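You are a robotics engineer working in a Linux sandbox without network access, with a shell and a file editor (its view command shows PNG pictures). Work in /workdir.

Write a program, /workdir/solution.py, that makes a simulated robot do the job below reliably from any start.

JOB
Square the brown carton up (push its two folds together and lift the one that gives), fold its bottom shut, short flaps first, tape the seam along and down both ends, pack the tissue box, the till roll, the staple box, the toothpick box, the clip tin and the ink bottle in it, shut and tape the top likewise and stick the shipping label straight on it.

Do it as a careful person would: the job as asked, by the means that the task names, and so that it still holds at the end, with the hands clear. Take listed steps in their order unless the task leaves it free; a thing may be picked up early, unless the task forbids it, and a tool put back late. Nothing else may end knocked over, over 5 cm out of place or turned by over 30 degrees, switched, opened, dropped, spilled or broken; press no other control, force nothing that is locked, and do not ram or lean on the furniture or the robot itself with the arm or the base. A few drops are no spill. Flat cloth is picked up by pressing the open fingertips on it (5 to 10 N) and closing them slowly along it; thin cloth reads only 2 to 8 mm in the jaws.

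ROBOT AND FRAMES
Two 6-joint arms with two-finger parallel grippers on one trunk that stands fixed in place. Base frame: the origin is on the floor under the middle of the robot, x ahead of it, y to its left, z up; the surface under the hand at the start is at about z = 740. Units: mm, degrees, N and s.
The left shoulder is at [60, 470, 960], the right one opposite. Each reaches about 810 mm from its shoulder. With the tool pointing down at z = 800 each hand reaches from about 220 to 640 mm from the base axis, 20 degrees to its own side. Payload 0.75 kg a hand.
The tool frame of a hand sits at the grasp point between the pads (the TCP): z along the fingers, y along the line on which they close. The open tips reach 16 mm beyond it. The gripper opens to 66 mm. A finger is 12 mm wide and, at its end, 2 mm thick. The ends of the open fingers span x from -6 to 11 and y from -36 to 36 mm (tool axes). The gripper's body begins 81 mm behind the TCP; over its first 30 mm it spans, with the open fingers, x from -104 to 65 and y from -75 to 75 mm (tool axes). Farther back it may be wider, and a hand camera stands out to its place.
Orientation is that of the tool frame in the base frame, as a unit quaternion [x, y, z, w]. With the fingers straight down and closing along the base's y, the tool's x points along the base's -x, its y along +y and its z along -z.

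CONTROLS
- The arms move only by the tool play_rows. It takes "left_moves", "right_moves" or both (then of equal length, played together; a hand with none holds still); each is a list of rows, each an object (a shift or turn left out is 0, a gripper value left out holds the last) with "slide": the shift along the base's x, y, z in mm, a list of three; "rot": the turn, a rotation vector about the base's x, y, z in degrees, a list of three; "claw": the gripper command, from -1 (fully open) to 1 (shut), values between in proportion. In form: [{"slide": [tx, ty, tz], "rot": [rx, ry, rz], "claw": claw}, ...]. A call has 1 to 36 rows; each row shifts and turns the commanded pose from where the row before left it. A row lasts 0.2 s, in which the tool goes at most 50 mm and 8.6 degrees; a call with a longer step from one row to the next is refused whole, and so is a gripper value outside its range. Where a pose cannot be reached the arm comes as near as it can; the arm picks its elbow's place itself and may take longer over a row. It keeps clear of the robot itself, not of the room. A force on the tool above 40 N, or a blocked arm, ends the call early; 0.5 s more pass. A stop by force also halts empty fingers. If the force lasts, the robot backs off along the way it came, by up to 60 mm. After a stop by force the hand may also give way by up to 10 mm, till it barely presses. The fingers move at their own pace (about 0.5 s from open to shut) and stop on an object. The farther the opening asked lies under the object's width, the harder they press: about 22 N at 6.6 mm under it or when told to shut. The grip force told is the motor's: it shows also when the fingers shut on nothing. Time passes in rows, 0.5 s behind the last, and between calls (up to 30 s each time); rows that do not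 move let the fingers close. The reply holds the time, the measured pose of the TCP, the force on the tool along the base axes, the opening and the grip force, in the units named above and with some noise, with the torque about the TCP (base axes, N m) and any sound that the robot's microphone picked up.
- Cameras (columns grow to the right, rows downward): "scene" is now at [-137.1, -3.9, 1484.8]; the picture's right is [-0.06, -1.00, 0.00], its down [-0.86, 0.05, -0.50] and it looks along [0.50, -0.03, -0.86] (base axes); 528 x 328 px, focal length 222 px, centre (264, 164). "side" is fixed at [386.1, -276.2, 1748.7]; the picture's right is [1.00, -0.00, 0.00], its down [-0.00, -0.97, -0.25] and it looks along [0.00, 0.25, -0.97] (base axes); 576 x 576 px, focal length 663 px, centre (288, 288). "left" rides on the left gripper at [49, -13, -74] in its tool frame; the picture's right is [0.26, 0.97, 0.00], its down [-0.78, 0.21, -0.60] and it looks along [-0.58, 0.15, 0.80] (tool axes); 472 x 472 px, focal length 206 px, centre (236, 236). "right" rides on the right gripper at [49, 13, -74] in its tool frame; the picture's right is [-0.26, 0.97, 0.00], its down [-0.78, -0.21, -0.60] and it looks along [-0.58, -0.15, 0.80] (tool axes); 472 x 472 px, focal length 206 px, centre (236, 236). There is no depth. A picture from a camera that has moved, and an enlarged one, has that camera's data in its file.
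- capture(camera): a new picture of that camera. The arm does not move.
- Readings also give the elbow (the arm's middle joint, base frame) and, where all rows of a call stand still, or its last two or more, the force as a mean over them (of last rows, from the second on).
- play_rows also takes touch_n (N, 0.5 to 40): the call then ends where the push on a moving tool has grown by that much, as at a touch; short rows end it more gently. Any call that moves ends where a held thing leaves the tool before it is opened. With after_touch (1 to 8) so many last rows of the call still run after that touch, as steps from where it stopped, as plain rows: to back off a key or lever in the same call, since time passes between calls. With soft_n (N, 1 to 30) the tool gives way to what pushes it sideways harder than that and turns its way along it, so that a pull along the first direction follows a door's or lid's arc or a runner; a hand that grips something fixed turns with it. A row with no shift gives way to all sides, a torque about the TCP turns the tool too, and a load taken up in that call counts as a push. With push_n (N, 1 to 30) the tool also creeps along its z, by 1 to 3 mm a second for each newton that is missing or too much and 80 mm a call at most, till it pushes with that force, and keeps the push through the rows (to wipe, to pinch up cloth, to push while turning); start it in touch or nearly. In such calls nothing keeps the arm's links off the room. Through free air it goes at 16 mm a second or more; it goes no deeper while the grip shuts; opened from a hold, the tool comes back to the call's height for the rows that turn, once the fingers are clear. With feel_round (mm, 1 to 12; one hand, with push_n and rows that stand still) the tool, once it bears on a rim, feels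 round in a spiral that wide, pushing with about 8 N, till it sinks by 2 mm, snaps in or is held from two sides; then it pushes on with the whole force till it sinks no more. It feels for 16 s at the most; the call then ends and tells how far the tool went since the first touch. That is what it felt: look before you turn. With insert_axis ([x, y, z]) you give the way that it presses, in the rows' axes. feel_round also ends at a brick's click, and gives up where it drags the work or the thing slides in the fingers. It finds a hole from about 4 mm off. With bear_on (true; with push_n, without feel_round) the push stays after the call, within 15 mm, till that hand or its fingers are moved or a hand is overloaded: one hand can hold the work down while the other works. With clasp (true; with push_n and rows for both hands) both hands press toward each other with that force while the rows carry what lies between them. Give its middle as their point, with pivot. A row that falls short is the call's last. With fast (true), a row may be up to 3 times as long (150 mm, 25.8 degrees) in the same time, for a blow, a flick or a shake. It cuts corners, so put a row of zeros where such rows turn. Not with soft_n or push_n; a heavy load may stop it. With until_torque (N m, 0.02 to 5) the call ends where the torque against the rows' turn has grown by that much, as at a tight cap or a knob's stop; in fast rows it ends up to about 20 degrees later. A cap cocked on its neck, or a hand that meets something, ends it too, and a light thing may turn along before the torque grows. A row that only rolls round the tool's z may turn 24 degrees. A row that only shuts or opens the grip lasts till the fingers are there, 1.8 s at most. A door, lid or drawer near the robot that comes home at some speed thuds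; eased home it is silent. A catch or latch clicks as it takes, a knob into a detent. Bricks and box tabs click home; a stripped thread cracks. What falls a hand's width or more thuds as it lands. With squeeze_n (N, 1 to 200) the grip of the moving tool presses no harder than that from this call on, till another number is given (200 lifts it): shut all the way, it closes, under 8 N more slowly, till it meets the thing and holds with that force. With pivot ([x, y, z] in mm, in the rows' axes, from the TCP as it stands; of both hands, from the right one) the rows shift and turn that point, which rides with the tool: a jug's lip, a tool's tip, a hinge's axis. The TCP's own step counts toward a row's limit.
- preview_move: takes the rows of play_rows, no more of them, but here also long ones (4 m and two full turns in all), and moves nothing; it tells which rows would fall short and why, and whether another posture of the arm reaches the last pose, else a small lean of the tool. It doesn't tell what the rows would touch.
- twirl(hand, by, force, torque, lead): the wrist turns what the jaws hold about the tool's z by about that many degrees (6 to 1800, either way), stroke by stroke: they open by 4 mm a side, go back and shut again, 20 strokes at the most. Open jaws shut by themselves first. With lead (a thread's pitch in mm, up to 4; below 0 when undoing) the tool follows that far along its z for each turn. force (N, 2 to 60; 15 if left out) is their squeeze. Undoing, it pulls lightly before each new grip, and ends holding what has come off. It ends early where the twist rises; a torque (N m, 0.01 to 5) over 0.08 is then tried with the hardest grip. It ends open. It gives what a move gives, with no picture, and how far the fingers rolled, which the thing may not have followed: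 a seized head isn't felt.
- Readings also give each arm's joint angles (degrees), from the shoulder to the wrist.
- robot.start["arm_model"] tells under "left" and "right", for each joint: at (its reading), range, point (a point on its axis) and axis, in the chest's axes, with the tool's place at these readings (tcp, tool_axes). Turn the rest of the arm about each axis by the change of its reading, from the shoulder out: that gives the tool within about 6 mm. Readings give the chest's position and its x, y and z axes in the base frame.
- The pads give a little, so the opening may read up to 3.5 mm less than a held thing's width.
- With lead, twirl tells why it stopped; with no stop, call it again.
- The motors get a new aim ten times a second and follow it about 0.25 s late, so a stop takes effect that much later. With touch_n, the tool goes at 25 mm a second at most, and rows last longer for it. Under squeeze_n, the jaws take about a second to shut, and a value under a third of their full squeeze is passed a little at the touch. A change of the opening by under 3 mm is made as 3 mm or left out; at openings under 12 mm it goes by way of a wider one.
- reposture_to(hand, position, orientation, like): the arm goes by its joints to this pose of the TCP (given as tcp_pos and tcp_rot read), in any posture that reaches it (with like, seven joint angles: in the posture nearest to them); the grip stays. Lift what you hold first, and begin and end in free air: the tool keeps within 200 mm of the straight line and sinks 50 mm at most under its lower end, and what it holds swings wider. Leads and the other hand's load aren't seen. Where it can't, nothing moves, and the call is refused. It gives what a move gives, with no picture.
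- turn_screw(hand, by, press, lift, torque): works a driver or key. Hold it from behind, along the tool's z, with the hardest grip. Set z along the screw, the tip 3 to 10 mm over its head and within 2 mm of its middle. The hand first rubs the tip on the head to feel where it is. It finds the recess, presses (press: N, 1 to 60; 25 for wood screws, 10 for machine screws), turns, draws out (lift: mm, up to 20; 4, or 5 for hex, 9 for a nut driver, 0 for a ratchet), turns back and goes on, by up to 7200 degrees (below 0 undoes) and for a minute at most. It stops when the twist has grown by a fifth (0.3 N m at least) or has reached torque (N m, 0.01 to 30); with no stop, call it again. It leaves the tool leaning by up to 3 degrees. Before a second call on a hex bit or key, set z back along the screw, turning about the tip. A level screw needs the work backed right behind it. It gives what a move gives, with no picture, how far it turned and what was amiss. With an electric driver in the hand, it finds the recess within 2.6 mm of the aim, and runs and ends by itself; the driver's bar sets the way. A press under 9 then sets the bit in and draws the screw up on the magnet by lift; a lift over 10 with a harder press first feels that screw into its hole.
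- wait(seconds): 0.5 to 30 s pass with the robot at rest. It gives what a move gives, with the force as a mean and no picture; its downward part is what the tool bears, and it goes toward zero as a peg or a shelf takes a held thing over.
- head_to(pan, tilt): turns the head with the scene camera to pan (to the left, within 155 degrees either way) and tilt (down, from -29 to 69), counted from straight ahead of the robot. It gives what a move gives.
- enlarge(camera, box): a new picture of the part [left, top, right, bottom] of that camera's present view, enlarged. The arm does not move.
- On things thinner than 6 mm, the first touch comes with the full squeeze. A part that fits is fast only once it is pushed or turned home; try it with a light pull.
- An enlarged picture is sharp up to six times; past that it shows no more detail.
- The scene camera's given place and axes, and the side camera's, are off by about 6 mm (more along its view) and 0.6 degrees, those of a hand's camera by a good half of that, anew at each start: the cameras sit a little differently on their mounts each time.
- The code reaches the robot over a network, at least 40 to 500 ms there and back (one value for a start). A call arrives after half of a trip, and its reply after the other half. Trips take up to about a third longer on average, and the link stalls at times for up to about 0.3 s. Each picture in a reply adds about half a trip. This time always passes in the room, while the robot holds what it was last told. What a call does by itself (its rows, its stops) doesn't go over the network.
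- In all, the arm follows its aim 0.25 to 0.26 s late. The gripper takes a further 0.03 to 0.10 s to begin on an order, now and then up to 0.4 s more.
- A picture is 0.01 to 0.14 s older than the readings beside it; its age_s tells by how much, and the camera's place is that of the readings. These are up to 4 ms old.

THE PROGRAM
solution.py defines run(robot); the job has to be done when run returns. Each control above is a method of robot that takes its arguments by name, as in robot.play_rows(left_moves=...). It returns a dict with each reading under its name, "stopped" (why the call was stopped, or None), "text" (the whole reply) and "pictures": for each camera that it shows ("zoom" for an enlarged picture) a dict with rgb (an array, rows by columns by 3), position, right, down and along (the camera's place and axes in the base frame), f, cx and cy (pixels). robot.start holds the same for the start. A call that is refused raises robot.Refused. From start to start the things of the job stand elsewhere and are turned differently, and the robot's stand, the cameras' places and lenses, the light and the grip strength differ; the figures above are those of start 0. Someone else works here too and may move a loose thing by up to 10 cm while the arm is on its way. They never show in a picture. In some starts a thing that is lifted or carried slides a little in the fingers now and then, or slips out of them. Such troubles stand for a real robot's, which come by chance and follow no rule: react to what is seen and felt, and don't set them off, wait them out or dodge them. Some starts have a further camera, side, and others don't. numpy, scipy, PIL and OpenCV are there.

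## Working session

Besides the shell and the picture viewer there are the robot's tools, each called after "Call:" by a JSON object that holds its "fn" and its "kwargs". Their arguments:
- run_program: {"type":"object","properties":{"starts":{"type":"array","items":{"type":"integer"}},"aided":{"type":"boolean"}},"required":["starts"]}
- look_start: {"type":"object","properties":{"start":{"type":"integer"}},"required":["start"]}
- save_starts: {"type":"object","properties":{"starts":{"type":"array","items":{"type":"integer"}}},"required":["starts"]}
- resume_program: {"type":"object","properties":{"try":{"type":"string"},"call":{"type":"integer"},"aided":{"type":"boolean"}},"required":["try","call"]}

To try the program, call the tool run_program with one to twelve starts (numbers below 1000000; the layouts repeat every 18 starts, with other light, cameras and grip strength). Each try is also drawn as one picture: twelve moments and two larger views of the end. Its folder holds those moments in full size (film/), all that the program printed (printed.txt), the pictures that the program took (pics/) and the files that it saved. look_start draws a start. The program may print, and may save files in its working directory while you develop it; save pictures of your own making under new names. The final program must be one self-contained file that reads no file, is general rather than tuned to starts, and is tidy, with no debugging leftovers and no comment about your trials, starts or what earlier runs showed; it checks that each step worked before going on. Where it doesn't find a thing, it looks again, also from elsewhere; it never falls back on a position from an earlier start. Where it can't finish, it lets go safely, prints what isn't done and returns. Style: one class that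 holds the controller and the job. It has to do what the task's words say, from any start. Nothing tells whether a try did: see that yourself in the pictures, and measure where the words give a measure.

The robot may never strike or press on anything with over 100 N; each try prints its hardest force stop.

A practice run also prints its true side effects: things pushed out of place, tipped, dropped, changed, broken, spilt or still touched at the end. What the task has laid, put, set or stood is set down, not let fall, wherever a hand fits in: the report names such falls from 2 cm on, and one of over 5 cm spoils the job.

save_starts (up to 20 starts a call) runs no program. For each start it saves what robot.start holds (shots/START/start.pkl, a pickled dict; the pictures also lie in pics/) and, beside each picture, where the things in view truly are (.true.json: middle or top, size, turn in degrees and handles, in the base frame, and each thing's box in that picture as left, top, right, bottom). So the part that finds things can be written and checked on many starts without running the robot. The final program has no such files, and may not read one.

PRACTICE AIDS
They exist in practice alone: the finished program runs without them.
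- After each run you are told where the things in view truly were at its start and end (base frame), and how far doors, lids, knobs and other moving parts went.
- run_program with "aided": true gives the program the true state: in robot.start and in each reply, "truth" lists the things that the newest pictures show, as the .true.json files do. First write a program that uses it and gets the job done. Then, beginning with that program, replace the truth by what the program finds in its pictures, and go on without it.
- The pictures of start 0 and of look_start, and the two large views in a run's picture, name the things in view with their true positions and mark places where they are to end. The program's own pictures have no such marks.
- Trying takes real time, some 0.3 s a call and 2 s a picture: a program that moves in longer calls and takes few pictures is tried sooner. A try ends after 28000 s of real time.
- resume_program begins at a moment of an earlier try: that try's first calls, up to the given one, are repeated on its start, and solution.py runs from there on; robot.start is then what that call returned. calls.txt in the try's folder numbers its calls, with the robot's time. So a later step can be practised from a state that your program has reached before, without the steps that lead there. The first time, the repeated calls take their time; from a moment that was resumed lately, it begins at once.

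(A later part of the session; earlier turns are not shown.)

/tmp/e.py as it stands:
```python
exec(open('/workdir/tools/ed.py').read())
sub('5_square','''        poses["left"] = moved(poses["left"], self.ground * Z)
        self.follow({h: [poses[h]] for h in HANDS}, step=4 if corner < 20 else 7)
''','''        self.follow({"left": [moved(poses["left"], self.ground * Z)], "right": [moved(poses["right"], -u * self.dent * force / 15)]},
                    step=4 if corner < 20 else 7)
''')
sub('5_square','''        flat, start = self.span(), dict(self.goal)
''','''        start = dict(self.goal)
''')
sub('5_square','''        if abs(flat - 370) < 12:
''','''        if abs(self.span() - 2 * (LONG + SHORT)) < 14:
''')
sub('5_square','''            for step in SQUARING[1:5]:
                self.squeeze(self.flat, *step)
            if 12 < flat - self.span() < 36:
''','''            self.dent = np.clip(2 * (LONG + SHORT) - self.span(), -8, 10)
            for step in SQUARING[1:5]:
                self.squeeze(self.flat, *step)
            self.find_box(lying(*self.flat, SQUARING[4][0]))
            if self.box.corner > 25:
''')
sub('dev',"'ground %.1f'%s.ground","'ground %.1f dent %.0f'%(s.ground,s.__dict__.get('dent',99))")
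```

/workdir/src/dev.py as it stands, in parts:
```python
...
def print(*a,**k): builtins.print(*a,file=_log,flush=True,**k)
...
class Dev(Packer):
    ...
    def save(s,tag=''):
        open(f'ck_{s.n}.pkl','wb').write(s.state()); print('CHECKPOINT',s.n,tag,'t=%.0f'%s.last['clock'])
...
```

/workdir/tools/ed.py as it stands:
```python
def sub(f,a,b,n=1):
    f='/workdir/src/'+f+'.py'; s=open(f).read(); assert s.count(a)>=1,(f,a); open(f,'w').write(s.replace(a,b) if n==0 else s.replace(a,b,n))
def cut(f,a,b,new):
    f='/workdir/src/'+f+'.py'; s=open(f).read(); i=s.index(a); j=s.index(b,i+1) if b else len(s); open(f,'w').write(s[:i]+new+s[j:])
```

```bash
cd /workdir && grep -e "^\[7[3-5][0-9]\]" -e "^\[8[1-3][0-9]\]" -e "^\[89[0-9]\]" -e "^\[9[01][0-9]\]" runs/154_start404/log.txt | grep -v "finds no way" | sed 's/  */ /g; s/\[ /[/g' | cut -c1-200; ls runs/154_start404; ls runs/154_start404/pics | tail -5
```

```text
[734] grasp at [139 15 78] lean 20 a=-20 pin [-11 -3 7] wag [0 0] q=0.67
[736] grasp at [-137 7 72] lean 29 a=-21 pin [-12 0 6] wag [0 0] q=0.68
[741] grasp at [-138 2 -46] lean 8 a=-20 pin [-12 1 6] wag [0 0] q=0.70
[743] -128 0 -41 6 0 0 at [-126 -1 -41] lean 6 a=-21 pin [-13 1 6] wag [0 -1] q=0.70 st [-2 -1 0] 
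[745] -120.5 0 -41 6 1.65 0 at [-122 0 -39] lean 5 a=-21 pin [-13 1 5] wag [0 -3] q=0.69 st [-2 0 -1] 
[747] -120.5 0 -41 6 3 0 at [-120 8 -41] lean 6 a=-19 pin [-14 1 8] wag [1 -5] q=0.71 st [-2 -2 -2] 
[749] -120.5 0 -41 6 3.9 0 at [-121 4 -38] lean 6 a=-19 pin [-13 1 9] wag [1 -7] q=0.72 st [-2 -5 -3] 
[751] -120.5 0 -41 6 4.8 0 at [-121 1 -39] lean 5 a=-19 pin [-14 1 8] wag [1 -7] q=0.71 st [-2 -5 -5] 
[753] -120.5 5 -41 6 4.8 0 at [-121 3 -39] lean 5 a=-19 pin [-13 0 10] wag [1 -7] q=0.69 st [-2 -5 -5] 
[755] -120.5 -5 -41 6 4.8 0 at [-121 -4 -44] lean 5 a=-19 pin [-13 0 9] wag [0 -7] q=0.69 st [-2 -5 -4] 
[755] ABORT InterruptedError('no tape comes off the gun')
[759] grasp at [282 -181 27] lean -0 a=-19 pin [-14 -1 5] wag [-1 0] q=0.69 TRUE [282 -183 28]
[811] grasp at [140 13 80] lean 20 a=-28 pin [-15 0 1] wag [0 0] q=0.65
[815] grasp at [-139 9 74] lean 29 a=-28 pin [-15 0 3] wag [0 0] q=0.68
[818] grasp at [-139 -1 -43] lean 8 a=-28 pin [-14 1 3] wag [0 -1] q=0.69
[820] -128 0 -41 6 0 0 at [-125 3 -42] lean 6 a=-28 pin [-15 1 2] wag [0 -1] q=0.68 st [-1 -1 0] 
[822] -128 0 -41 6 0 0 at [-127 -1 -41] lean 6 a=-28 pin [-16 1 3] wag [0 0] q=0.69 st [-1 0 0] 
[824] -120.5 0 -41 6 1.65 0 at [-122 2 -41] lean 5 a=-28 pin [-16 2 2] wag [0 -3] q=0.70 st [-1 -1 -1] 
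[826] -120.5 0 -41 6 3 0 at [-122 5 -42] lean 6 a=-28 pin [-17 2 2] wag [1 -7] q=0.69 st [-1 -3 -1] 
[828] -120.5 0 -41 6 3.9 0 at [-122 1 -38] lean 4 a=-28 pin [-17 2 2] wag [1 -7] q=0.70 st [-1 -4 -2] 
[830] -120.5 0 -41 6 3.9 0 at [-122 1 -43] lean 5 a=-28 pin [-17 2 1] wag [1 -7] q=0.70 st [-1 -4 -1] 
[832] -120.5 5 -41 6 3.9 0 at [-121 2 -42] lean 4 a=-28 pin [-18 2 1] wag [1 -7] q=0.72 st [-1 -2 -1] 
[834] -120.5 -5 -41 6 3.9 0 at [-122 1 -41] lean 5 a=-28 pin [-17 2 2] wag [2 -7] q=0.72 st [-1 -6 0] 
[834] ABORT InterruptedError('no tape comes off the gun')
[838] grasp at [267 -200 -1] lean -1 a=-9 pin [-25 0 3] wag [-1 0] q=0.69 TRUE [265 -203 1]
[894] grasp at [-137 10 73] lean 28 a=-33 pin [-16 0 2] wag [-1 0] q=0.67
[899] grasp at [-142 1 -42] lean 8 a=-33 pin [-16 0 2] wag [0 0] q=0.68
[901] -128 0 -41 6 0 0 at [-130 3 -42] lean 7 a=-33 pin [-17 1 1] wag [0 0] q=0.71 st [1 0 0] 
[903] -128 0 -41 6 0 0 at [-128 2 -41] lean 6 a=-33 pin [-17 1 1] wag [0 0] q=0.71 st [1 -1 0] 
[905] -120.5 0 -41 6 1.65 0 at [-122 3 -40] lean 5 a=-32 pin [-17 1 1] wag [0 -2] q=0.71 st [1 -1 -1] 
[907] -120.5 0 -41 6 3 0 at [-122 4 -40] lean 6 a=-31 pin [-17 1 2] wag [1 -5] q=0.69 st [1 -2 -1] rip
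[909] -120.5 3 -30 6 3 0 at [-122 4 -32] lean 6 a=-31 pin [-17 2 2] wag [1 -6] q=0.69 st [1 -2 0] 
[911] -120.5 3 -18 7 3 0 at [-122 3 -21] lean 6 a=-31 pin [-17 2 2] wag [1 -7] q=0.71 st [1 -1 1] rip
[913] -120.5 3 -7 8 3 0 at [-121 2 -11] lean 6 a=-30 pin [-17 1 3] wag [1 -6] q=0.68 st [1 1 4] 
[915] -126 0 -5 10 0 0 at [-137 1 -3] lean 11 a=-29 pin [-18 0 3] wag [0 -1] q=0.68 st [5 2 2] 
[917] -128 8 68 26 0 0 at [-131 7 71] lean 26 a=-29 pin [-17 -1 3] wag [0 0] q=0.67 st [9 3 0] 
[919] -90 8 68 18 0 0 at [-89 8 68] lean 19 a=-29 pin [-18 0 2] wag [0 -1] q=0.69 st [8 2 0] 
calls.txt
ck_138.pkl
ck_196.pkl
ck_333.pkl
ck_359.pkl
ck_648.pkl
ck_696.pkl
ck_70.pkl
ck_991.pkl
d_0327_tape.pkl
d_0329_tape.pkl
d_0332_tape.pkl
d_0769_tape.pkl
d_0771_tape.pkl
d_0774_tape.pkl
d_0849_tape.pkl
d_0851_tape.pkl
d_0854_tape.pkl
d_0985_tape.pkl
d_0987_tape.pkl
d_0990_tape.pkl
film
film.png
log.txt
pics
printed.txt
solution.py
v_0055_seek.pkl
v_0057_seek.pkl
v_0061_seek.pkl
v_0063_seek.pkl
v_0065_seek.pkl
v_0067_seek.pkl
v_0069_seek.pkl
v_0070_seek.pkl
v_0071_box.pkl
v_0074_box.pkl
v_0080_box.pkl
v_0083_box.pkl
v_0104_box.pkl
v_0125_box.pkl
v_0129_box.pkl
v_0138_box.pkl
v_0141_box.pkl
v_0150_box.pkl
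v_0153_box.pkl
v_0162_box.pkl
v_0165_box.pkl
v_0169_box.pkl
v_0177_box.pkl
v_0181_box.pkl
v_0183_box.pkl
v_0185_box.pkl
v_0187_box.pkl
v_0196_box.pkl
v_0198_box.pkl
v_0200_box.pkl
v_0208_seek.pkl
v_0212_seek.pkl
v_0217_held.pkl
v_0219_held.pkl
v_0221_held.pkl
v_0223_held.pkl
v_0225_held.pkl
v_0227_held.pkl
v_0228_box.pkl
v_0231_held.pkl
v_0235_held.pkl
v_0240_held.pkl
v_0242_held.pkl
v_0244_held.pkl
v_0246_held.pkl
v_0248_held.pkl
v_0250_held.pkl
v_0252_held.pkl
v_0254_held.pkl
v_0256_held.pkl
v_0258_held.pkl
v_0260_held.pkl
v_0262_held.pkl
v_0264_held.pkl
v_0266_held.pkl
v_0268_held.pkl
v_0270_held.pkl
v_0272_held.pkl
v_0274_held.pkl
v_0276_held.pkl
v_0278_held.pkl
v_0280_held.pkl
v_0282_held.pkl
v_0284_held.pkl
v_0286_held.pkl
v_0288_held.pkl
v_0290_held.pkl
v_0292_held.pkl
v_0294_held.pkl
v_0296_held.pkl
v_0298_held.pkl
v_0300_held.pkl
v_0302_held.pkl
v_0304_held.pkl
v_0306_held.pkl
v_0308_held.pkl
v_0310_held.pkl
v_0312_held.pkl
v_0316_held.pkl
v_0325_seek.pkl
v_0326_box.pkl
v_0338_box.pkl
v_0346_box.pkl
v_0350_box.pkl
v_0359_box.pkl
v_0361_box.pkl
v_0362_seek.pkl
v_0363_seek.pkl
v_0364_seek.pkl
v_0365_seek.pkl
v_0366_seek.pkl
v_0367_seek.pkl
v_0370_closer.pkl
v_0389_box.pkl
v_0390_seek.pkl
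v_0391_seek.pkl
v_0392_seek.pkl
v_0393_seek.pkl
v_0394_seek.pkl
v_0395_seek.pkl
v_0399_closer.pkl
v_0409_box.pkl
v_0410_seek.pkl
v_0411_seek.pkl
v_0412_seek.pkl
v_0413_seek.pkl
v_0414_seek.pkl
v_0415_seek.pkl
v_0419_closer.pkl
v_0432_box.pkl
v_0433_seek.pkl
v_0434_seek.pkl
v_0435_seek.pkl
v_0436_seek.pkl
v_0437_seek.pkl
v_0440_closer.pkl
v_0455_box.pkl
v_0456_seek.pkl
v_0457_seek.pkl
v_0458_seek.pkl
v_0459_seek.pkl
v_0460_seek.pkl
v_0464_closer.pkl
v_0476_box.pkl
v_0477_seek.pkl
v_0478_seek.pkl
v_0479_seek.pkl
v_0480_seek.pkl
v_0483_closer.pkl
v_0502_box.pkl
v_0503_seek.pkl
v_0504_seek.pkl
v_0505_seek.pkl
v_0506_seek.pkl
v_0510_closer.pkl
v_0526_box.pkl
v_0527_seek.pkl
v_0528_seek.pkl
v_0529_seek.pkl
v_0532_closer.pkl
v_0546_box.pkl
v_0547_seek.pkl
v_0548_seek.pkl
v_0549_seek.pkl
v_0553_closer.pkl
v_0569_box.pkl
v_0570_seek.pkl
v_0571_seek.pkl
v_0574_closer.pkl
v_0587_box.pkl
v_0588_seek.pkl
v_0589_seek.pkl
v_0593_closer.pkl
v_0607_box.pkl
v_0608_seek.pkl
v_0611_closer.pkl
v_0625_box.pkl
v_0626_seek.pkl
v_0630_closer.pkl
v_0648_box.pkl
v_0651_box.pkl
v_0660_box.pkl
v_0664_box.pkl
v_0669_box.pkl
v_0677_box.pkl
v_0681_box.pkl
v_0683_box.pkl
v_0685_box.pkl
v_0687_box.pkl
v_0696_box.pkl
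v_0698_box.pkl
v_0700_box.pkl
v_0708_seek.pkl
v_0711_seek.pkl
v_0719_held.pkl
v_0721_held.pkl
v_0723_held.pkl
v_0725_held.pkl
v_0727_held.pkl
v_0729_held.pkl
v_0730_box.pkl
v_0734_held.pkl
v_0736_held.pkl
v_0741_held.pkl
v_0743_held.pkl
v_0745_held.pkl
v_0747_held.pkl
v_0749_held.pkl
v_0751_held.pkl
v_0753_held.pkl
v_0755_held.pkl
v_0759_held.pkl
v_0767_seek.pkl
v_0768_box.pkl
v_0777_box.pkl
v_0779_box.pkl
v_0787_seek.pkl
v_0790_seek.pkl
v_0797_held.pkl
v_0799_held.pkl
v_0801_held.pkl
v_0803_held.pkl
v_0805_held.pkl
v_0807_held.pkl
v_0808_box.pkl
v_0811_held.pkl
v_0815_held.pkl
v_0818_held.pkl
v_0820_held.pkl
v_0822_held.pkl
v_0824_held.pkl
v_0826_held.pkl
v_0828_held.pkl
v_0830_held.pkl
v_0832_held.pkl
v_0834_held.pkl
v_0838_held.pkl
v_0847_seek.pkl
v_0848_box.pkl
v_0857_box.pkl
v_0859_box.pkl
v_0867_seek.pkl
v_0869_seek.pkl
v_0875_held.pkl
v_0877_held.pkl
v_0879_held.pkl
v_0881_held.pkl
v_0883_held.pkl
v_0885_held.pkl
v_0886_box.pkl
v_0889_held.pkl
v_0894_held.pkl
v_0899_held.pkl
v_0901_held.pkl
v_0903_held.pkl
v_0905_held.pkl
v_0907_held.pkl
v_0909_held.pkl
v_0911_held.pkl
v_0913_held.pkl
v_0915_held.pkl
v_0917_held.pkl
v_0919_held.pkl
v_0921_held.pkl
v_0923_held.pkl
v_0925_held.pkl
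v_0927_held.pkl
v_0929_held.pkl
v_0931_held.pkl
v_0933_held.pkl
v_0935_held.pkl
v_0937_held.pkl
v_0939_held.pkl
v_0941_held.pkl
v_0943_held.pkl
v_0945_held.pkl
v_0947_held.pkl
v_0949_held.pkl
v_0951_held.pkl
v_0953_held.pkl
v_0955_held.pkl
v_0957_held.pkl
v_0959_held.pkl
v_0961_held.pkl
v_0963_held.pkl
v_0965_held.pkl
v_0967_held.pkl
v_0969_held.pkl
v_0971_held.pkl
v_0975_held.pkl
v_0983_seek.pkl
v_0984_box.pkl
v_0992_seek.pkl
v_0993_box.pkl
v_0996_seek.pkl
v_1006_box.pkl
v_1031_box.pkl
994_zoom.png
996_zoom.json
996_zoom.png
998_zoom.json
998_zoom.png
```

```bash
cd /workdir && cat src/5_square.py
```

```text
    # ---- squaring the carton up ----

    def others(self, *but):
        return [b for name, bs in self.things.items() if name not in ("table", "carton") + but for b in bs]

    def floor_room(self, points, place, *but):
        """The least level distance from some points, given in the axes of a place, to what stands on the table."""
        balls = carried(np.column_stack([points, np.zeros((len(points), 2))]), vec(*place[:2], TABLE), Rz(place[2]))
        return gaps(balls, [(R, middle, half + 500 * Z) for R, middle, half in self.others(*but)]).min()

    def fold_room(self, place, step):
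        """How far the hands are from what stands on the table, when they are at the folds of the lying carton."""
        poses = at_folds(place, *step[:4], off=4)
        return gaps(np.vstack([carried(hand_balls(h, 24), *poses[h]) for h in HANDS]), self.others()).min()

    def lying_place(self, step, least, most, ahead=0):
        """The place, within some shifts of the lying carton, at which the hands fit best for a step of squaring up."""
        reach = LONG + 2 * SHORT * cos(step[0])
        rim = border((LONG + reach) / 2, 130) + ((reach - LONG) / 2, 0)

        def cost(place):
            nearest = min(place[0] + Rz(place[2])[0, :2] @ p for p in ((-LONG, -40), (LONG, -60), (reach, -40)))
            qs = [self.inverse(h, *pose) for at in (step, EASING[0], EASING[-1])
                  for h, pose in at_folds(place, *at[:4]).items()]
            if nearest < self.edge or min(map(margin, qs)) < 4:
                return np.inf
            rub = min(self.floor_room(rim, self.flat + (place - self.flat) * k) + 3 - (6 + step[0] / 6) * k ** 4
                      for k in np.linspace(0.2, 1, 5))
            cramped = max(0, 18 + step[0] / 6 - self.fold_room(place, step))
            return (cramped ** 2 + 3 * min(0, rub) ** 2 + max(0, 12 - min(map(slack, qs))) ** 2
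                    + norm((place - self.flat) * (1, 1, 4)) / 10 + (max(0, ahead - place[0]) / 2) ** 2)

        dice = np.random.default_rng(2)
        best = (cost(self.flat) - 25, self.flat)
        for k in range(2500):
            shift = dice.uniform(least, most) if k < 1800 else best[1] - self.flat + dice.normal(0, (10, 4, 1.5))
            place = self.flat + np.clip(shift, least, most)
            best = min(best, (cost(place), place), key=first)
        if not np.isfinite(best[0]):
            raise Trouble("there is no place at which both hands reach the carton's folds")
        return best[1]

    def sliding(self, h, place, spots):
        """Tool poses that keep a fingertip on a spot of the flat carton while it slides to a place."""
        ways = []
        for spot, tilt, aside in product(spots, (10, 25, 38, 50), range(-60, 61, 15)):
            on = [vec(*p[:2], TABLE + 8) + Rz(p[2]) @ vec(*spot, 0) for p in np.linspace(self.flat, place, 5)]
            C = Rz(heading(on[0] - shoulder(h)) + aside)
            poses = [tip_at(p, leaning(C[:, 0], tilt, C[:, 1]), HEEL) for p in on]
            ways.append((tilt / 10 + abs(aside) / 20 - spot[1] / 40, poses, poses))
        return self.choose(h, "the flat carton", ways, least=6, opening=8, touching=("table", "carton"))

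    def slide_flat(self, place):
        """Presses the fingertips on the flat carton and draws it to a place; it takes both hands to turn it."""
        try:
            paths = {"left": self.sliding("left", place, [(-65, 0), (-80, -105), (-40, -105)])}
        except Trouble:
            paths = {}
            place = self.flat + 0.7 * (place - self.flat + (Rz(place[2]) - Rz(self.flat[2]))[:, 0] * SHORT) * (1, 1, 0)
        paths["right"] = self.sliding("right", place, [(90, 0), (90, -40)])
        for h in paths:
            self.go(h, moved(paths[h][0], 40 * Z), 8)
        self.make_sure("carton", self.find_flat)
        self.follow({h: paths[h][:1] for h in paths}, step=10)
        for h in paths:
            self.push[h] = unit(paths[h][-1][0] - paths[h][0][0] - Z) * 2 - Z * 7
        self.stay(*paths)
        self.follow(paths, step=10, hold=1)
        behind = {h: (paths[h][-1][0] - self.pose(h)[0]) * (1, 1, 0) for h in paths}
        self.follow({h: [moved(paths[h][-1], behind[h])] for h in paths}, step=6, hold=1)
        self.ease()
        self.follow({h: [moved(paths[h][-1], 60 * Z)] for h in paths})
        self.flat = place

    def squeeze(self, place, corner, lift, left_tilt, right_tilt, force):
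        """Pushes the folds together till the carton's corner has that angle."""
        u = Rz(place[2])[:, 0]
        self.push = {"left": u * min(force, 12) - Z * (3 + force / 2) * (lift == 0), "right": -u * force}
        poses = at_folds(place, corner, lift, left_tilt, right_tilt)
        shifts = {"left": self.ground * Z, "right": -u * self.dent * force / 15}
        self.follow({h: [moved(poses[h], shifts[h])] for h in HANDS}, step=np.clip(corner / 4, 2, 7))

    def span(self):
        return norm(self.tip("right") - self.tip("left"))

    def prise_open(self, higher):
        """Pushes the flat carton's folds together and lifts the right one; tells whether the carton gave."""
        u = Rz(self.flat[2])[:, 0]
        beside = at_folds(self.flat, *PRISING[0][:4], off=6)
        self.point = {h: TOE for h in HANDS}
        for h in HANDS:
            self.go(h, moved(beside[h], 70 * Z), 24)
        self.make_sure("carton", self.find_box)
        self.follow({h: [moved(beside[h], 16 * Z)] for h in HANDS}, step=15)
        self.settle(*HANDS)
        self.follow({"left": [moved(beside["left"], 4 * Z)], "right": [beside["right"]]}, step=5)
        self.touch_down(*HANDS)
        self.ground = (self.goal["left"][0] - beside["left"][0])[2]
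        self.shift("right", Z * higher)
        self.settle("right", within=0.8)
        stopped = self.shift("right", -u * 16, step=4)
        self.push = {"left": u * 4 - Z * 6, "right": -u * 4}
        self.stay(*HANDS)
        start = dict(self.goal)
        self.flat[:2] += (u * ((self.tip("left") - vec(*self.flat[:2], 0)) @ u + LONG + 1))[:2]
        if not stopped and -8 < 2 * (LONG + SHORT) - self.span() < 18:
            self.push = {"left": u * 10 - Z * 8, "right": -u * 10}
            self.stay(*HANDS)
            self.dent = np.clip(2 * (LONG + SHORT) - self.span(), -8, 14)
            for step in PRISING:
                self.squeeze(self.flat, *step)
            self.find_box(lying(*self.flat, PRISING[-1][0]))
            if self.box.corner > 25:
                return True
            self.follow({h: [start[h]] for h in HANDS}, step=8)
        self.ease()
        self.follow({h: [moved(beside[h], 4 * Z), moved(beside[h], 90 * Z)] for h in HANDS}, step=15)
        return False

    def overbend(self):
        """Squeezes the opened carton past square and lets it spring back."""
        u, end = Rz(self.flat[2])[:, 0], self.lying_place(EASING[-1], (-30, -80, 0), (80, 0, 0), ahead=400)
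        for step in SQUARING:
            self.flat = self.flat - u * 6 * (step[0] > 100)
            self.squeeze(self.flat, *step)
        for step, place in zip(EASING, np.linspace(self.flat, end, len(EASING))):
            self.squeeze(place, *step)
        self.follow({h: [moved(self.goal[h], by)] for h, by in zip(HANDS, (10 * Z - 14 * u, 60 * u))}, step=7)
        self.shift("left", 110 * Z - 30 * u)
        self.things["carton"] = panels(lying(*end, 78))
        self.park(*HANDS)
        self.flat, self.box = end, lying(*end, 78)

    def stand_up(self, spot):
        """Takes the open carton by a long flap and stands it at a place."""
        box, ways = self.box, []
        high = HINGE[FRONT] + (BOARD / 2 if min(box.lower) > 80 else FLAP)
        start = measures(box)[:3]
        spot[2] = start[2] + wrap(spot[2] - start[2], 180)
        boxes = []
        for roll, part in STANDING:
            x, y, yaw = start + (spot - start) * part
            boxes.append(box._replace(middle=vec(x, y, box.middle[2]), R=Rz(yaw)))
            if lies(box):
                boxes[-1] = Box(vec(x, y, TABLE + 82 * cos(roll) + high * sin(roll)), Rz(yaw) @ Rx(90 - roll),
                                box.corner, (roll / 5 - 18,) * 4, box.lower)
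        for along, slant, flip in product((-40, 0, 40), range(-48, 49, 8), (1, -1)):
            poses = [pinching(step, BACK, along, 48, slant, flip) for step in boxes]
            poses = [backed(poses[0], 50)] + poses + [backed(poses[-1], 60)]
            ways.append((abs(along) / 8 + abs(slant) / 16, poses, poses))
        poses = self.choose("right", "a flap of the carton", ways, opening=60, touching=("carton",))
        self.go("right", poses[0], 60)
        self.settle("right", within=3)
        self.make_sure("carton", self.find_box)
        self.move("right", *poses[1], step=12)
        if self.pinch_flap("right"):
            self.follow({"right": poses[2:-1]}, step=15, hold=1, squeeze_n=26)
            self.box = boxes[-1]
        self.release_flap("right", 36)
        self.move("right", *backed(self.goal["right"], 60), step=15)
        self.find_box(box)

    def work_place(self, best=FOLDING_PLACE):
        """The free place for the standing carton that is nearest to the one at which the hands work best."""
        rated = []
        for x, y in product(range(320, 520, 5), range(-420, -80, 5)):
            room = self.floor_room(border(108, 83), (x, y, best[2]))
            cramped = 30 * max(0, best[3] - room) + 3 * max(0, self.edge + 115 - x)
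            rated.append((abs(x - best[0]) + abs(y - best[1]) + cramped, x, y))
        return vec(*min(rated)[1:], best[2])

    def place_flat(self):
        for near_enough in (9, 9, 12, 16, 20, 20):
            place = self.lying_place(PRISING[0], (-220, -80, -15), (40, 80, 35))
            if norm((place - self.flat) * (1, 1, 3)) < near_enough and self.fold_room(self.flat, PRISING[0]) > 2:
                break
            self.slide_flat(place)
            self.find_flat()

    def stand_at(self, best):
        for _ in range(4):
            with suppress(Moved):
                self.stand_up(self.work_place(best))
            if not lies(self.box):
                return
        raise Trouble("the carton does not stand")

    def square_up(self):
        self.find_flat()
        for higher in (1.3, 2.2, 0.5, 3, 0, 2, 1, 4):
            with suppress(Moved):
                self.place_flat()
                if self.prise_open(higher):
                    self.overbend()
            self.find_flat(2, 20, 50)
            if self.box.corner > 60:
                return self.stand_at(FOLDING_PLACE)
        raise Trouble("the flat carton does not give")
```

```bash
cd /workdir && for r in 143 153 154; do for d in runs/${r}_*; do echo "$d: $(grep -h '^prise' $d/log.txt 2>/dev/null | tr '\n' ';')"; done; done | grep -v ": $"; cat e.py full.py; df -h /workdir | tail -1
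```

```text
runs/153_start304: prise room 2.5 [ 368 -188  -93];prise 1.3 True ground 0.9 dent 10;
runs/153_start307: prise room 16.1 [378 -97 -97];prise 1.3 True ground -0.6 dent 9;
runs/153_start48: prise room 9.7 [ 334 -154  -91];prise 1.3 True ground 3.4 dent 10;
runs/153_start68: prise room 22.8 [ 386 -116  -51];prise 1.3 True ground 1.1 dent 8;
runs/153_start73: prise room 16.2 [379 -95 -96];prise 1.3 True ground 0.4 dent 8;
runs/153_start75: prise room 4.8 [334 -30 -91];prise 1.3 True ground -0.7 dent 10;
runs/153_start78: prise room 5.2 [ 387 -104  -88];prise 1.3 True ground 2.8 dent 9;
runs/153_start82: prise room 0.6 [ 492 -108  -74];prise 1.3 True ground 2.6 dent 5;
runs/154_start396: prise 1.3 True ground 0.3 dent 7;
runs/154_start398: prise 1.3 True ground 0.6 dent 11;
runs/154_start399: prise 1.3 True ground 0.4 dent 9;
runs/154_start400: prise 1.3 True ground 3.6 dent 8;
runs/154_start401: prise 1.3 False ground 5.9 dent 11;prise 2.2 False ground 5.7 dent 12;prise 0.5 True ground 1.2 dent 8;
runs/154_start403: prise 1.3 False ground 7.8 dent 14;prise 2.2 True ground 0.9 dent 9;
runs/154_start404: prise 1.3 True ground 0.9 dent 10;
runs/154_start405: prise 1.3 False ground 10.4 dent 14;prise 2.2 True ground 1.6 dent 8;
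runs/154_start407: prise 1.3 True ground 0.2 dent 8;
runs/154_start409: prise 1.3 True ground 0.8 dent 6;
runs/154_start411: prise 1.3 True ground 1.0 dent 8;
runs/154_start413: prise 1.3 True ground 1.0 dent 8;
def run(robot):
    b=Dev(robot,STATE)
    S=['get_bearings','square_up','shut']
    after('place_flat',lambda s:print('prise room %.1f'%s.fold_room(s.flat,PRISING[0]),I(s.flat)))
    fb=Dev.find_box; st={'n':0}
    def f(s,*a,**k):
        fb(s,*a,**k)
        if k.get('flaps')==[BACK]:
            st['n']+=1
            if st['n']==st['at']: raise Moved('injected')
    Dev.find_box=f
    for k in range(b.__dict__.get('stage',0),len(S)):
        b.stage=k
        if k: b.save(S[k])
        getattr(b,S[k])()
        if k==0: L=int(np.argmin([norm(b.flat[:2]-l) for l in LAY])); st['at']={3:1,6:2,12:3,14:4,16:2}.get(L,0)
    print('ALL DONE')
def run(robot):
    b=Dev(robot,STATE)
    S=['get_bearings','square_up','shut','tape','turn_over','pack','shut','tape','label_box']
    for k in range(b.__dict__.get('stage',0),len(S)):
        b.stage=k
        if k: b.save(S[k])
        getattr(b,S[k])()
    b.peek('scene',b.on_top(0,0),130); print('ALL DONE')
/dev/vda        252G   19G   63G  24% /
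```

```bash
cd /workdir && for s in 401 403 405; do echo "== $s"; grep -v "finds no way" runs/154_start$s/log.txt | sed -n '1,/CHECKPOINT.*shut/p' | sed 's/  */ /g; s/\[ /[/g' | cut -c1-180 | head -24; done; grep -n "def at_folds" -A16 src/2_shapes.py; grep -n "PRISING\|EASING\|SQUARING" src/2_shapes.py; grep -n "def touch_down" -A22 src/3_motion.py
```

```text
== 401
views 21 flat [487.5 -181.3 -90.4]
CHECKPOINT 68 square_up t=86
[99] box L [431 -221 -81 3 0 0 0 0] q=0.42x4 off [27 26 8 2] err [25 6 9 1 0 0 0 0] dz -50
prise 1.3 False ground 5.9 dent 11
[102] box L [406 -236 -89 2 0 0 0 0] q=0.70x4 off [3 9 0 -1] err [-1 -1 0 0 0 0 0 0] dz -0
[136] box L [430 -214 -81 3 0 0 0 0] q=0.43x4 off [27 35 9 2] err [25 7 9 1 0 0 0 0] dz -49
prise 2.2 False ground 5.7 dent 12
[139] box L [404 -223 -90 2 0 0 0 0] q=0.70x4 off [2 26 0 -1] err [-1 -1 0 0 0 0 0 0] dz -0
[170] box L [408 -223 -89 39 0 0 0 0] q=0.55x2 off [6 23 1 37] err [1 0 1 2 0 0 0 0] dz -4
prise 0.5 True ground 1.2 dent 8
[180] th=135 span=150 | l e=[1 2 -5] r=0 f=[1 -1 3] op=24 | r e=[4 3 4] r=1 f=[-3 -2 -1] op=24
[191] box L [403 -247 -89 78 0 0 0 0] q=0.72x4 off [5 0 1 0] err [-2 -1 0 0 0 0 0 0] dz -0
[198] release | r e=[2 -2 7] r=1 f=[-3 -2 -1] op=2
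CHECKPOINT 203 shut t=331
== 403
views 21 flat [500. -132.3 -97.4]
CHECKPOINT 68 square_up t=91
[78] box L [400 -188 -106 2 0 0 0 0] q=0.62 off [-5 1 -2 0] err [-2 3 1 0 0 0 0 0] dz 0
[103] box L [453 -166 -95 -2 0 0 0 0] q=0.42x12 off [53 22 11 -4] err [38 -4 11 -4 0 0 0 0] dz -56
prise 1.3 False ground 7.8 dent 14
[106] box L [415 -158 -107 2 0 0 0 0] q=0.66x4 off [15 31 -1 4] err [-2 2 1 0 0 0 0 0] dz 0
[138] box L [409 -165 -105 39 0 0 0 0] q=0.56x2 off [12 23 0 37] err [2 1 1 1 0 0 0 0] dz -4
prise 2.2 True ground 0.9 dent 9
[148] th=135 span=148 | l e=[-1 -4 -10] r=1 f=[-2 -4 4] op=24 | r e=[1 4 4] r=1 f=[0 -2 2] op=24
 [165] STOP stopped in row 3 (right hand): the held thing left the tool; the commanded pose is now the measured one
[165] RESYNC left [-0.5 0.7 -1.6 -0. 1.2 -0.7]
[165] RESYNC right [-0.3 -0.8 0.2 0.2 -0.1 -0.6]
[167] release | r e=[-1 1 5] r=1 f=[-1 -1 -2] op=2
[172] box U [394 -194 -75 76 0 0 1 0] q=0.70x2 off [-1 6 0 -4] err [1 1 0 0 0 0 0 0] dz -1
CHECKPOINT 172 shut t=300
== 405
views 21 flat [448.4 -76. -71.7]
[64] tissue box [556 155 8 0] q=0.37x2 moved 82 err [-1 -2 0] z 748 tilt 0
CHECKPOINT 69 square_up t=112
[104] box L [516 -79 -62 4 0 0 0 0] q=0.42x4 off [16 53 9 1] err [24 10 8 1 0 0 0 0] dz -48
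prise 1.3 False ground 10.4 dent 14
[107] box L [488 -96 -72 2 0 0 0 0] q=0.69x4 off [-10 32 -1 -1] err [0 -1 0 0 0 0 0 0] dz 0
[142] box L [498 -104 -73 43 0 0 0 0] q=0.70x2 off [-4 27 0 41] err [0 -1 0 0 0 0 0 0] dz -0
prise 2.2 True ground 1.6 dent 8
[152] th=135 span=150 | l e=[1 -3 3] r=1 f=[-5 -3 -2] op=24 | r e=[3 -1 2] r=0 f=[-1 -3 4] op=24
 [168] STOP stopped in row 1 (right hand): the held thing left the tool; the commanded pose is now the measured one
[168] RESYNC left [-0.6 0.7 -1.5 0.3 1.3 -0.8]
[168] RESYNC right [0. -0.8 -0.1 0.3 -0.4 -0.5]
[170] release | r e=[0 -1 5] r=1 f=[-2 -1 -1] op=2
[175] box U [380 -187 -76 69 1 0 0 0] q=0.67x2 off [0 13 -1 -11] err [3 -1 0 0 1 0 -1 -1] dz -1
CHECKPOINT 175 shut t=339
190:def at_folds(place, corner, lift, left_tilt, right_tilt, off=0.0):
191-    """The tool poses that have the fingertips at the two folds of the lying carton."""
192-    u, v, _ = Rz(place[2]).T
193-    foot = vec(*place[:2], TABLE + BOARD) + u * LONG - v * 20
194-    left = foot - u * (2 * LONG * cos(lift) + off) + Z * 2 * LONG * sin(lift)
195-    right = foot + u * (2 * SHORT * cos(corner - lift) + off) + Z * 2 * SHORT * sin(corner - lift)
196-    return {"left": tip_at(left, leaning(u, left_tilt, v), TOE),
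197-            "right": tip_at(right, leaning(-u, right_tilt, -v), TOE)}
198-
199-
200-def gaps(balls, blocks):
201-    """The distance from each ball to the nearest block."""
202-    R, middle, half = map(np.array, zip(*blocks))
203-    local = (balls[:, :3] @ np.concatenate(R, 1)).reshape(len(balls), -1, 3) - np.einsum("bi,bij->bj", middle, R)
204-    out = np.abs(local) - half
205-    return (np.linalg.norm(np.maximum(out, 0), axis=2) + np.minimum(out.max(2), 0)).min(1) - balls[:, 3]
206-
180:PRISING = ((2, 0, 18, 33, 15), (7, 0, 18, 33, 15), (16, 0, 18, 32, 13), (28, 0, 17, 30, 7), (42, 0, 16, 28, 4))
181:SQUARING = ((55, 0, 16, 26, 3), (60, 5, 22, 25, 2), (70, 12, 30, 25, 2), (80, 20, 35, 25, 2), (90, 26, 42, 25, 2),
184:EASING = ((130, 53, 56, 40, 1), (120, 42, 54, 30, 1), (110, 32, 52, 25, 0.7), (100, 20, 48, 25, 0.7),
176:    def touch_down(self, *hands, most=16):
177-        """Lowers hands in small steps till they bear on something."""
178-        for _ in range(most // 2):
179-            was = {h: self.tip(h)[2] for h in hands}
180-            self.follow({h: [moved(self.goal[h], -2 * Z)] for h in hands})
181-            for h in was:
182-                if was[h] - self.tip(h)[2] < 0.5 and self.pose(h)[0][2] - self.goal[h][0][2] > 2:
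183-                    self.goal[h] = moved(self.goal[h], Z * (self.pose(h)[0] - self.goal[h][0]))
184-                    self.posture[h] = self.inverse(h, *self.goal[h], self.posture[h])
185-                    hands = [other for other in hands if other != h]
186-            if not hands:
187-                return True
188-        return False
189-
190-    def swing_to(self, targets, **options):
191-        """Takes arms through free air to postures, by their joints."""
192-        n = 1
193-        for h, q in targets.items():
194-            way = [self.forward(h, self.posture[h] + (q - self.posture[h]) * k / 8) for k in range(9)]
195-            for (p0, R0), (p1, R1) in zip(way, way[1:]):
196-                n = max(n, math.ceil(8 * max(norm(p1 - p0) / 40, norm(turn_of(R1 @ R0.T)) / 7.5)))
197-        return self.play({h: [self.posture[h] + (q - self.posture[h]) * k / n for k in range(1, n + 1)]
198-                          for h, q in targets.items()}, **options)
```

```bash
cd /workdir && for r in $(seq 120 154); do x=$(cat runs/${r}_*/log.txt 2>/dev/null | grep -h '^prise [0-9]' | sed 's/prise //; s/ ground//; s/ dent.*//; s/True/T/; s/False/F/' | tr '\n' ';'); [ -n "$x" ] && echo "$r [$(grep -h -o '^PRISING = ((2, 0, [0-9]*' $(ls -d runs/${r}_* | head -1)/solution.py | sed 's/.*, //')]: $x"; done | cut -c1-400
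```

```text
125 []: 0.5 T 2.9;0.5 T 1.6;0.5 T 1.4;2 T 1.5;0 T 1.3;3 T 1.5;1 T 1.5;0.5 T 4.7;0.5 T 3.3;0.5 T 3.9;0.5 T 4.4;0.5 T 3.3;0.5 T 4.7;0.5 T 3.6;
130 []: 0.5 T 1.3;
131 []: 0.5 T 4.4;0.5 T 2.2;0.5 T 4.1;
132 []: 0.5 T 2.3;0.5 T 2.9;0.5 F 19.0;2 F 1.1;0 F 1.0;3 F 1.1;1 F 1.2;2 F 3.0;0 T 1.2;0.5 T 6.0;0.5 T 3.1;0.5 T 4.2;0.5 T 3.0;0.5 T 2.3;0.5 T 4.4;0.5 T 3.8;2 T 4.0;
133 []: 3 F 1.1;
134 []: 0 F 1.2;1 F 9.0;
135 [26]: 0.5 T 4.8;0.5 T 4.4;0.5 T 1.7;0.5 T 3.9;0.5 T 4.8;0.5 T 1.5;0.5 T 3.3;0.5 T 4.4;0.5 T 2.6;0.5 T 2.9;
141 [26]: 0.5 T 3.1;
148 [26]: 0.5 T 2.6;0.5 F 30.9;2 T 2.9;0.5 F 2.0;2 T 2.2;0.5 T 1.1;0.5 T 4.5;0.5 T 2.9;0.5 T 5.2;0.5 T 2.8;0.5 T 5.9;0.5 T 3.4;
152 [26]: 1.3 T 2.9;1.3 T 2.6;1.3 T 1.3;1.3 T 1.8;1.3 T 2.6;1.3 T 2.4;1.3 T 5.3;1.3 T 2.6;1.3 T 1.2;1.3 T 2.9;1.3 T 1.5;1.3 T 7.3;2.2 T 5.2;
153 [18]: 1.3 T 0.9;1.3 T -0.6;1.3 T 3.4;1.3 T 1.1;1.3 T 0.4;1.3 T -0.7;1.3 T 2.8;1.3 T 2.6;
154 [18]: 1.3 T 0.3;1.3 T 0.6;1.3 T 0.4;1.3 T 3.6;1.3 F 5.9;2.2 F 5.7;0.5 T 1.2;1.3 F 7.8;2.2 T 0.9;1.3 T 0.9;1.3 F 10.4;2.2 T 1.6;1.3 T 0.2;1.3 T 0.8;1.3 T 1.0;1.3 T 1.0;
```

```bash
cd /workdir && sed -n 80,100p runs/154_start405/calls.txt | cut -c1-260; ls runs/154_start405/pics | grep png | sort -n | sed -n 30,45p | tr '\n' ' '; ls runs/154_start405/film
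```

```text
80 154.4 s play_rows
81 157.7 s play_rows
82 158.2 s enlarge
83 160.5 s play_rows
84 161.6 s play_rows
85 162.8 s play_rows
86 163.9 s play_rows
87 165.6 s play_rows
88 166.7 s play_rows
89 167.8 s play_rows
90 168.9 s play_rows
91 170.0 s play_rows
92 171.1 s play_rows
93 172.2 s play_rows
94 173.3 s play_rows
95 174.6 s play_rows
96 176.3 s play_rows
97 177.6 s play_rows
98 178.9 s play_rows
99 180.8 s play_rows
100 183.2 s play_rows
072_zoom.png 074_zoom.png 075_zoom.png 076_zoom.png 077_zoom.png 078_zoom.png 079_zoom.png 080_zoom.png 082_zoom.png 083_zoom.png 084_zoom.png 085_zoom.png 086_zoom.png 087_zoom.png 088_zoom.png 092_zoom.png 00_0s.png
01_46s.png
02_99s.png
03_172s.png
04_285s.png
05_446s.png
06_614s.png
07_806s.png
08_1000s.png
09_1238s.png
10_1523s.png
11_1828s.png
```

```bash
cd /workdir && cat peek.py; cat > solution.py <<'E'
def run(robot):
    r=robot.capture(camera='left')
    print(r['left_tcp_pos'],r['left_tcp_rot'])
    robot.enlarge(camera='left',box=[136,136,376,376])
    print([ (t['name'],t.get('middle') or t.get('top'),t.get('turn')) for t in r.get('truth',[]) if 'carton' in t['name']])
E
```

```text
def run(robot):
    s = robot.start
    print({k: s[k] for k in s if k.endswith(("force", "pos", "angles", "elbow"))})
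    for c in ("left", "right", "side", "scene"):
        try: robot.capture(camera=c)
        except Exception as e: print(e)
    robot.head_to(pan=120,tilt=-20)
```

Call:
{"fn": "resume_program", "kwargs": {"try": "154_start405", "call": 90, "aided": true}}

```text
start 405: the program crashed; ended at 170 s after 1 calls; force stops 0; side effects: none; picture: runs/155_start405/film.png
truly, at the start (base frame, mm): tissue box middle [557.0, 157.0, 768.0], turned -172.0 degrees; brown carton inside top [406.0, -89.0, 823.0], turned -72.0 degrees; till roll middle [536.0, 312.0, 776.0], turned 98.0 degrees; staple box middle [653.0, 170.0, 761.0], turned -172.0 degrees; toothpick box middle [632.0, 325.0, 763.0], turned -172.0 degrees; clip tin middle [642.0, 247.0, 762.0], turned 98.0 degrees; ink bottle middle [546.0, 234.0, 779.0], turned 98.0 degrees; shipping label middle [432.0, 219.0, 823.0], turned 98.0 degrees; brown carton left bottom flap middle [357.0, -79.0, 748.0], turned to 0.0 degrees (shut 90.0, open 0.0); brown carton front bottom flap middle [362.0, -104.0, 742.0], turned to 0.0 degrees (shut 90.0, open 0.0); brown carton left wall middle [440.0, -51.0, 748.0], turned to 2.0 degrees (shut 90.0, open 0.0); brown carton back bottom flap middle [412.0, -256.0, 751.0], turned to 0.0 degrees (shut 90.0, open 0.0); brown carton left top flap middle [523.0, -24.0, 748.0], turned to 0.0 degrees (shut 90.0, open 0.0); brown carton front top flap middle [535.0, -46.0, 742.0], turned to 0.0 degrees (shut 90.0, open 0.0); brown carton back wall middle [499.0, -227.0, 751.0], turned to 178.0 degrees (shut 90.0, open 0.0); label feeder middle [407.0, 216.0, 785.0], turned 98.0 degrees
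truly, at the end (base frame, mm): brown carton middle [474.0, -55.0, 742.0], turned -71.0 degrees; tissue box middle [557.0, 157.0, 768.0], turned -172.0 degrees; brown carton inside top [432.0, -70.0, 823.0], turned -71.0 degrees; till roll middle [536.0, 312.0, 776.0], turned 98.0 degrees; staple box middle [653.0, 170.0, 761.0], turned -172.0 degrees; toothpick box middle [632.0, 325.0, 763.0], turned -172.0 degrees; clip tin middle [642.0, 247.0, 762.0], turned 98.0 degrees; ink bottle middle [546.0, 234.0, 779.0], turned 98.0 degrees; shipping label middle [432.0, 219.0, 823.0], turned 98.0 degrees; brown carton left wall middle [466.0, -32.0, 748.0], turned to 2.0 degrees (shut 90.0, open 0.0); brown carton right wall middle [534.0, -231.0, 745.0], turned to 2.0 degrees (shut 90.0, open 0.0); brown carton left bottom flap middle [383.0, -60.0, 748.0], turned to 0.0 degrees (shut 90.0, open 0.0); brown carton right bottom flap middle [451.0, -259.0, 745.0], turned to -0.0 degrees (shut 90.0, open 0.0); brown carton back wall middle [526.0, -207.0, 751.0], turned to 178.0 degrees (shut 90.0, open 0.0); brown carton front bottom flap middle [388.0, -85.0, 742.0], turned to 0.1 degrees (shut 90.0, open 0.0); brown carton left top flap middle [549.0, -3.0, 748.0], turned to 0.0 degrees (shut 90.0, open 0.0)
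truly, parts that move: brown carton left bottom flap turns from 90 (shut) to 0 (open) degrees: 0 at the start, 0 to 0 on the way, 0 at the end; brown carton front bottom flap turns from 90 (shut) to 0 (open) degrees: 0 at the start, 0 to 0.1 on the way, 0.1 at the end; brown carton left wall turns from 90 (shut) to 0 (open) degrees: 2 at the start, 2 to 2 on the way, 2 at the end; brown carton back bottom flap turns from 90 (shut) to 0 (open) degrees: 0 at the start, 0 to 0 on the way, 0 at the end; brown carton left top flap turns from 90 (shut) to 0 (open) degrees: 0 at the start, 0 to 0 on the way, 0 at the end; brown carton front top flap turns from 90 (shut) to 0 (open) degrees: 0 at the start, 0 to 0 on the way, 0 at the end; brown carton back wall turns from 90 (shut) to 0 (open) degrees: 178 at the start, 178 to 178 on the way, 178 at the end; brown carton back top flap turns from 90 (shut) to 0 (open) degrees: 0 at the start, -0.1 to 0 on the way, -0.1 at the end
Traceback (most recent call last):
  File "solution.py", line 3, in run
    print(r['left_tcp_pos'],r['left_tcp_rot'])
          ~^^^^^^^^^^^^^^^^
KeyError: 'left_tcp_pos'
```

```bash
cd /workdir && ls runs/155_start405/pics runs/155_start405/film; python3 - <<'E'
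from PIL import Image
import glob
fs=[f for f in sorted(glob.glob('runs/155_start405/pics/*left.png'))]
ims=[Image.open(fs[-1]).resize((800,800))]
f2=sorted(glob.glob('runs/155_start405/film/*.png'))[-1]
im=Image.open(f2); print(im.size); ims.append(im.resize((int(im.width*800/im.height),800)))
W=sum(i.width for i in ims); o=Image.new('RGB',(W,800)); x=0
for i in ims: o.paste(i,(x,0)); x+=i.width
o.save('out/m.png')
E
```

```text
runs/155_start405/film:
00_0s.png
01_14s.png
02_28s.png
03_40s.png
04_52s.png
05_66s.png
06_87s.png
07_99s.png
08_114s.png
09_135s.png
10_154s.png
11_170s.png

runs/155_start405/pics:
114_left.json
114_left.png
(640, 400)
```

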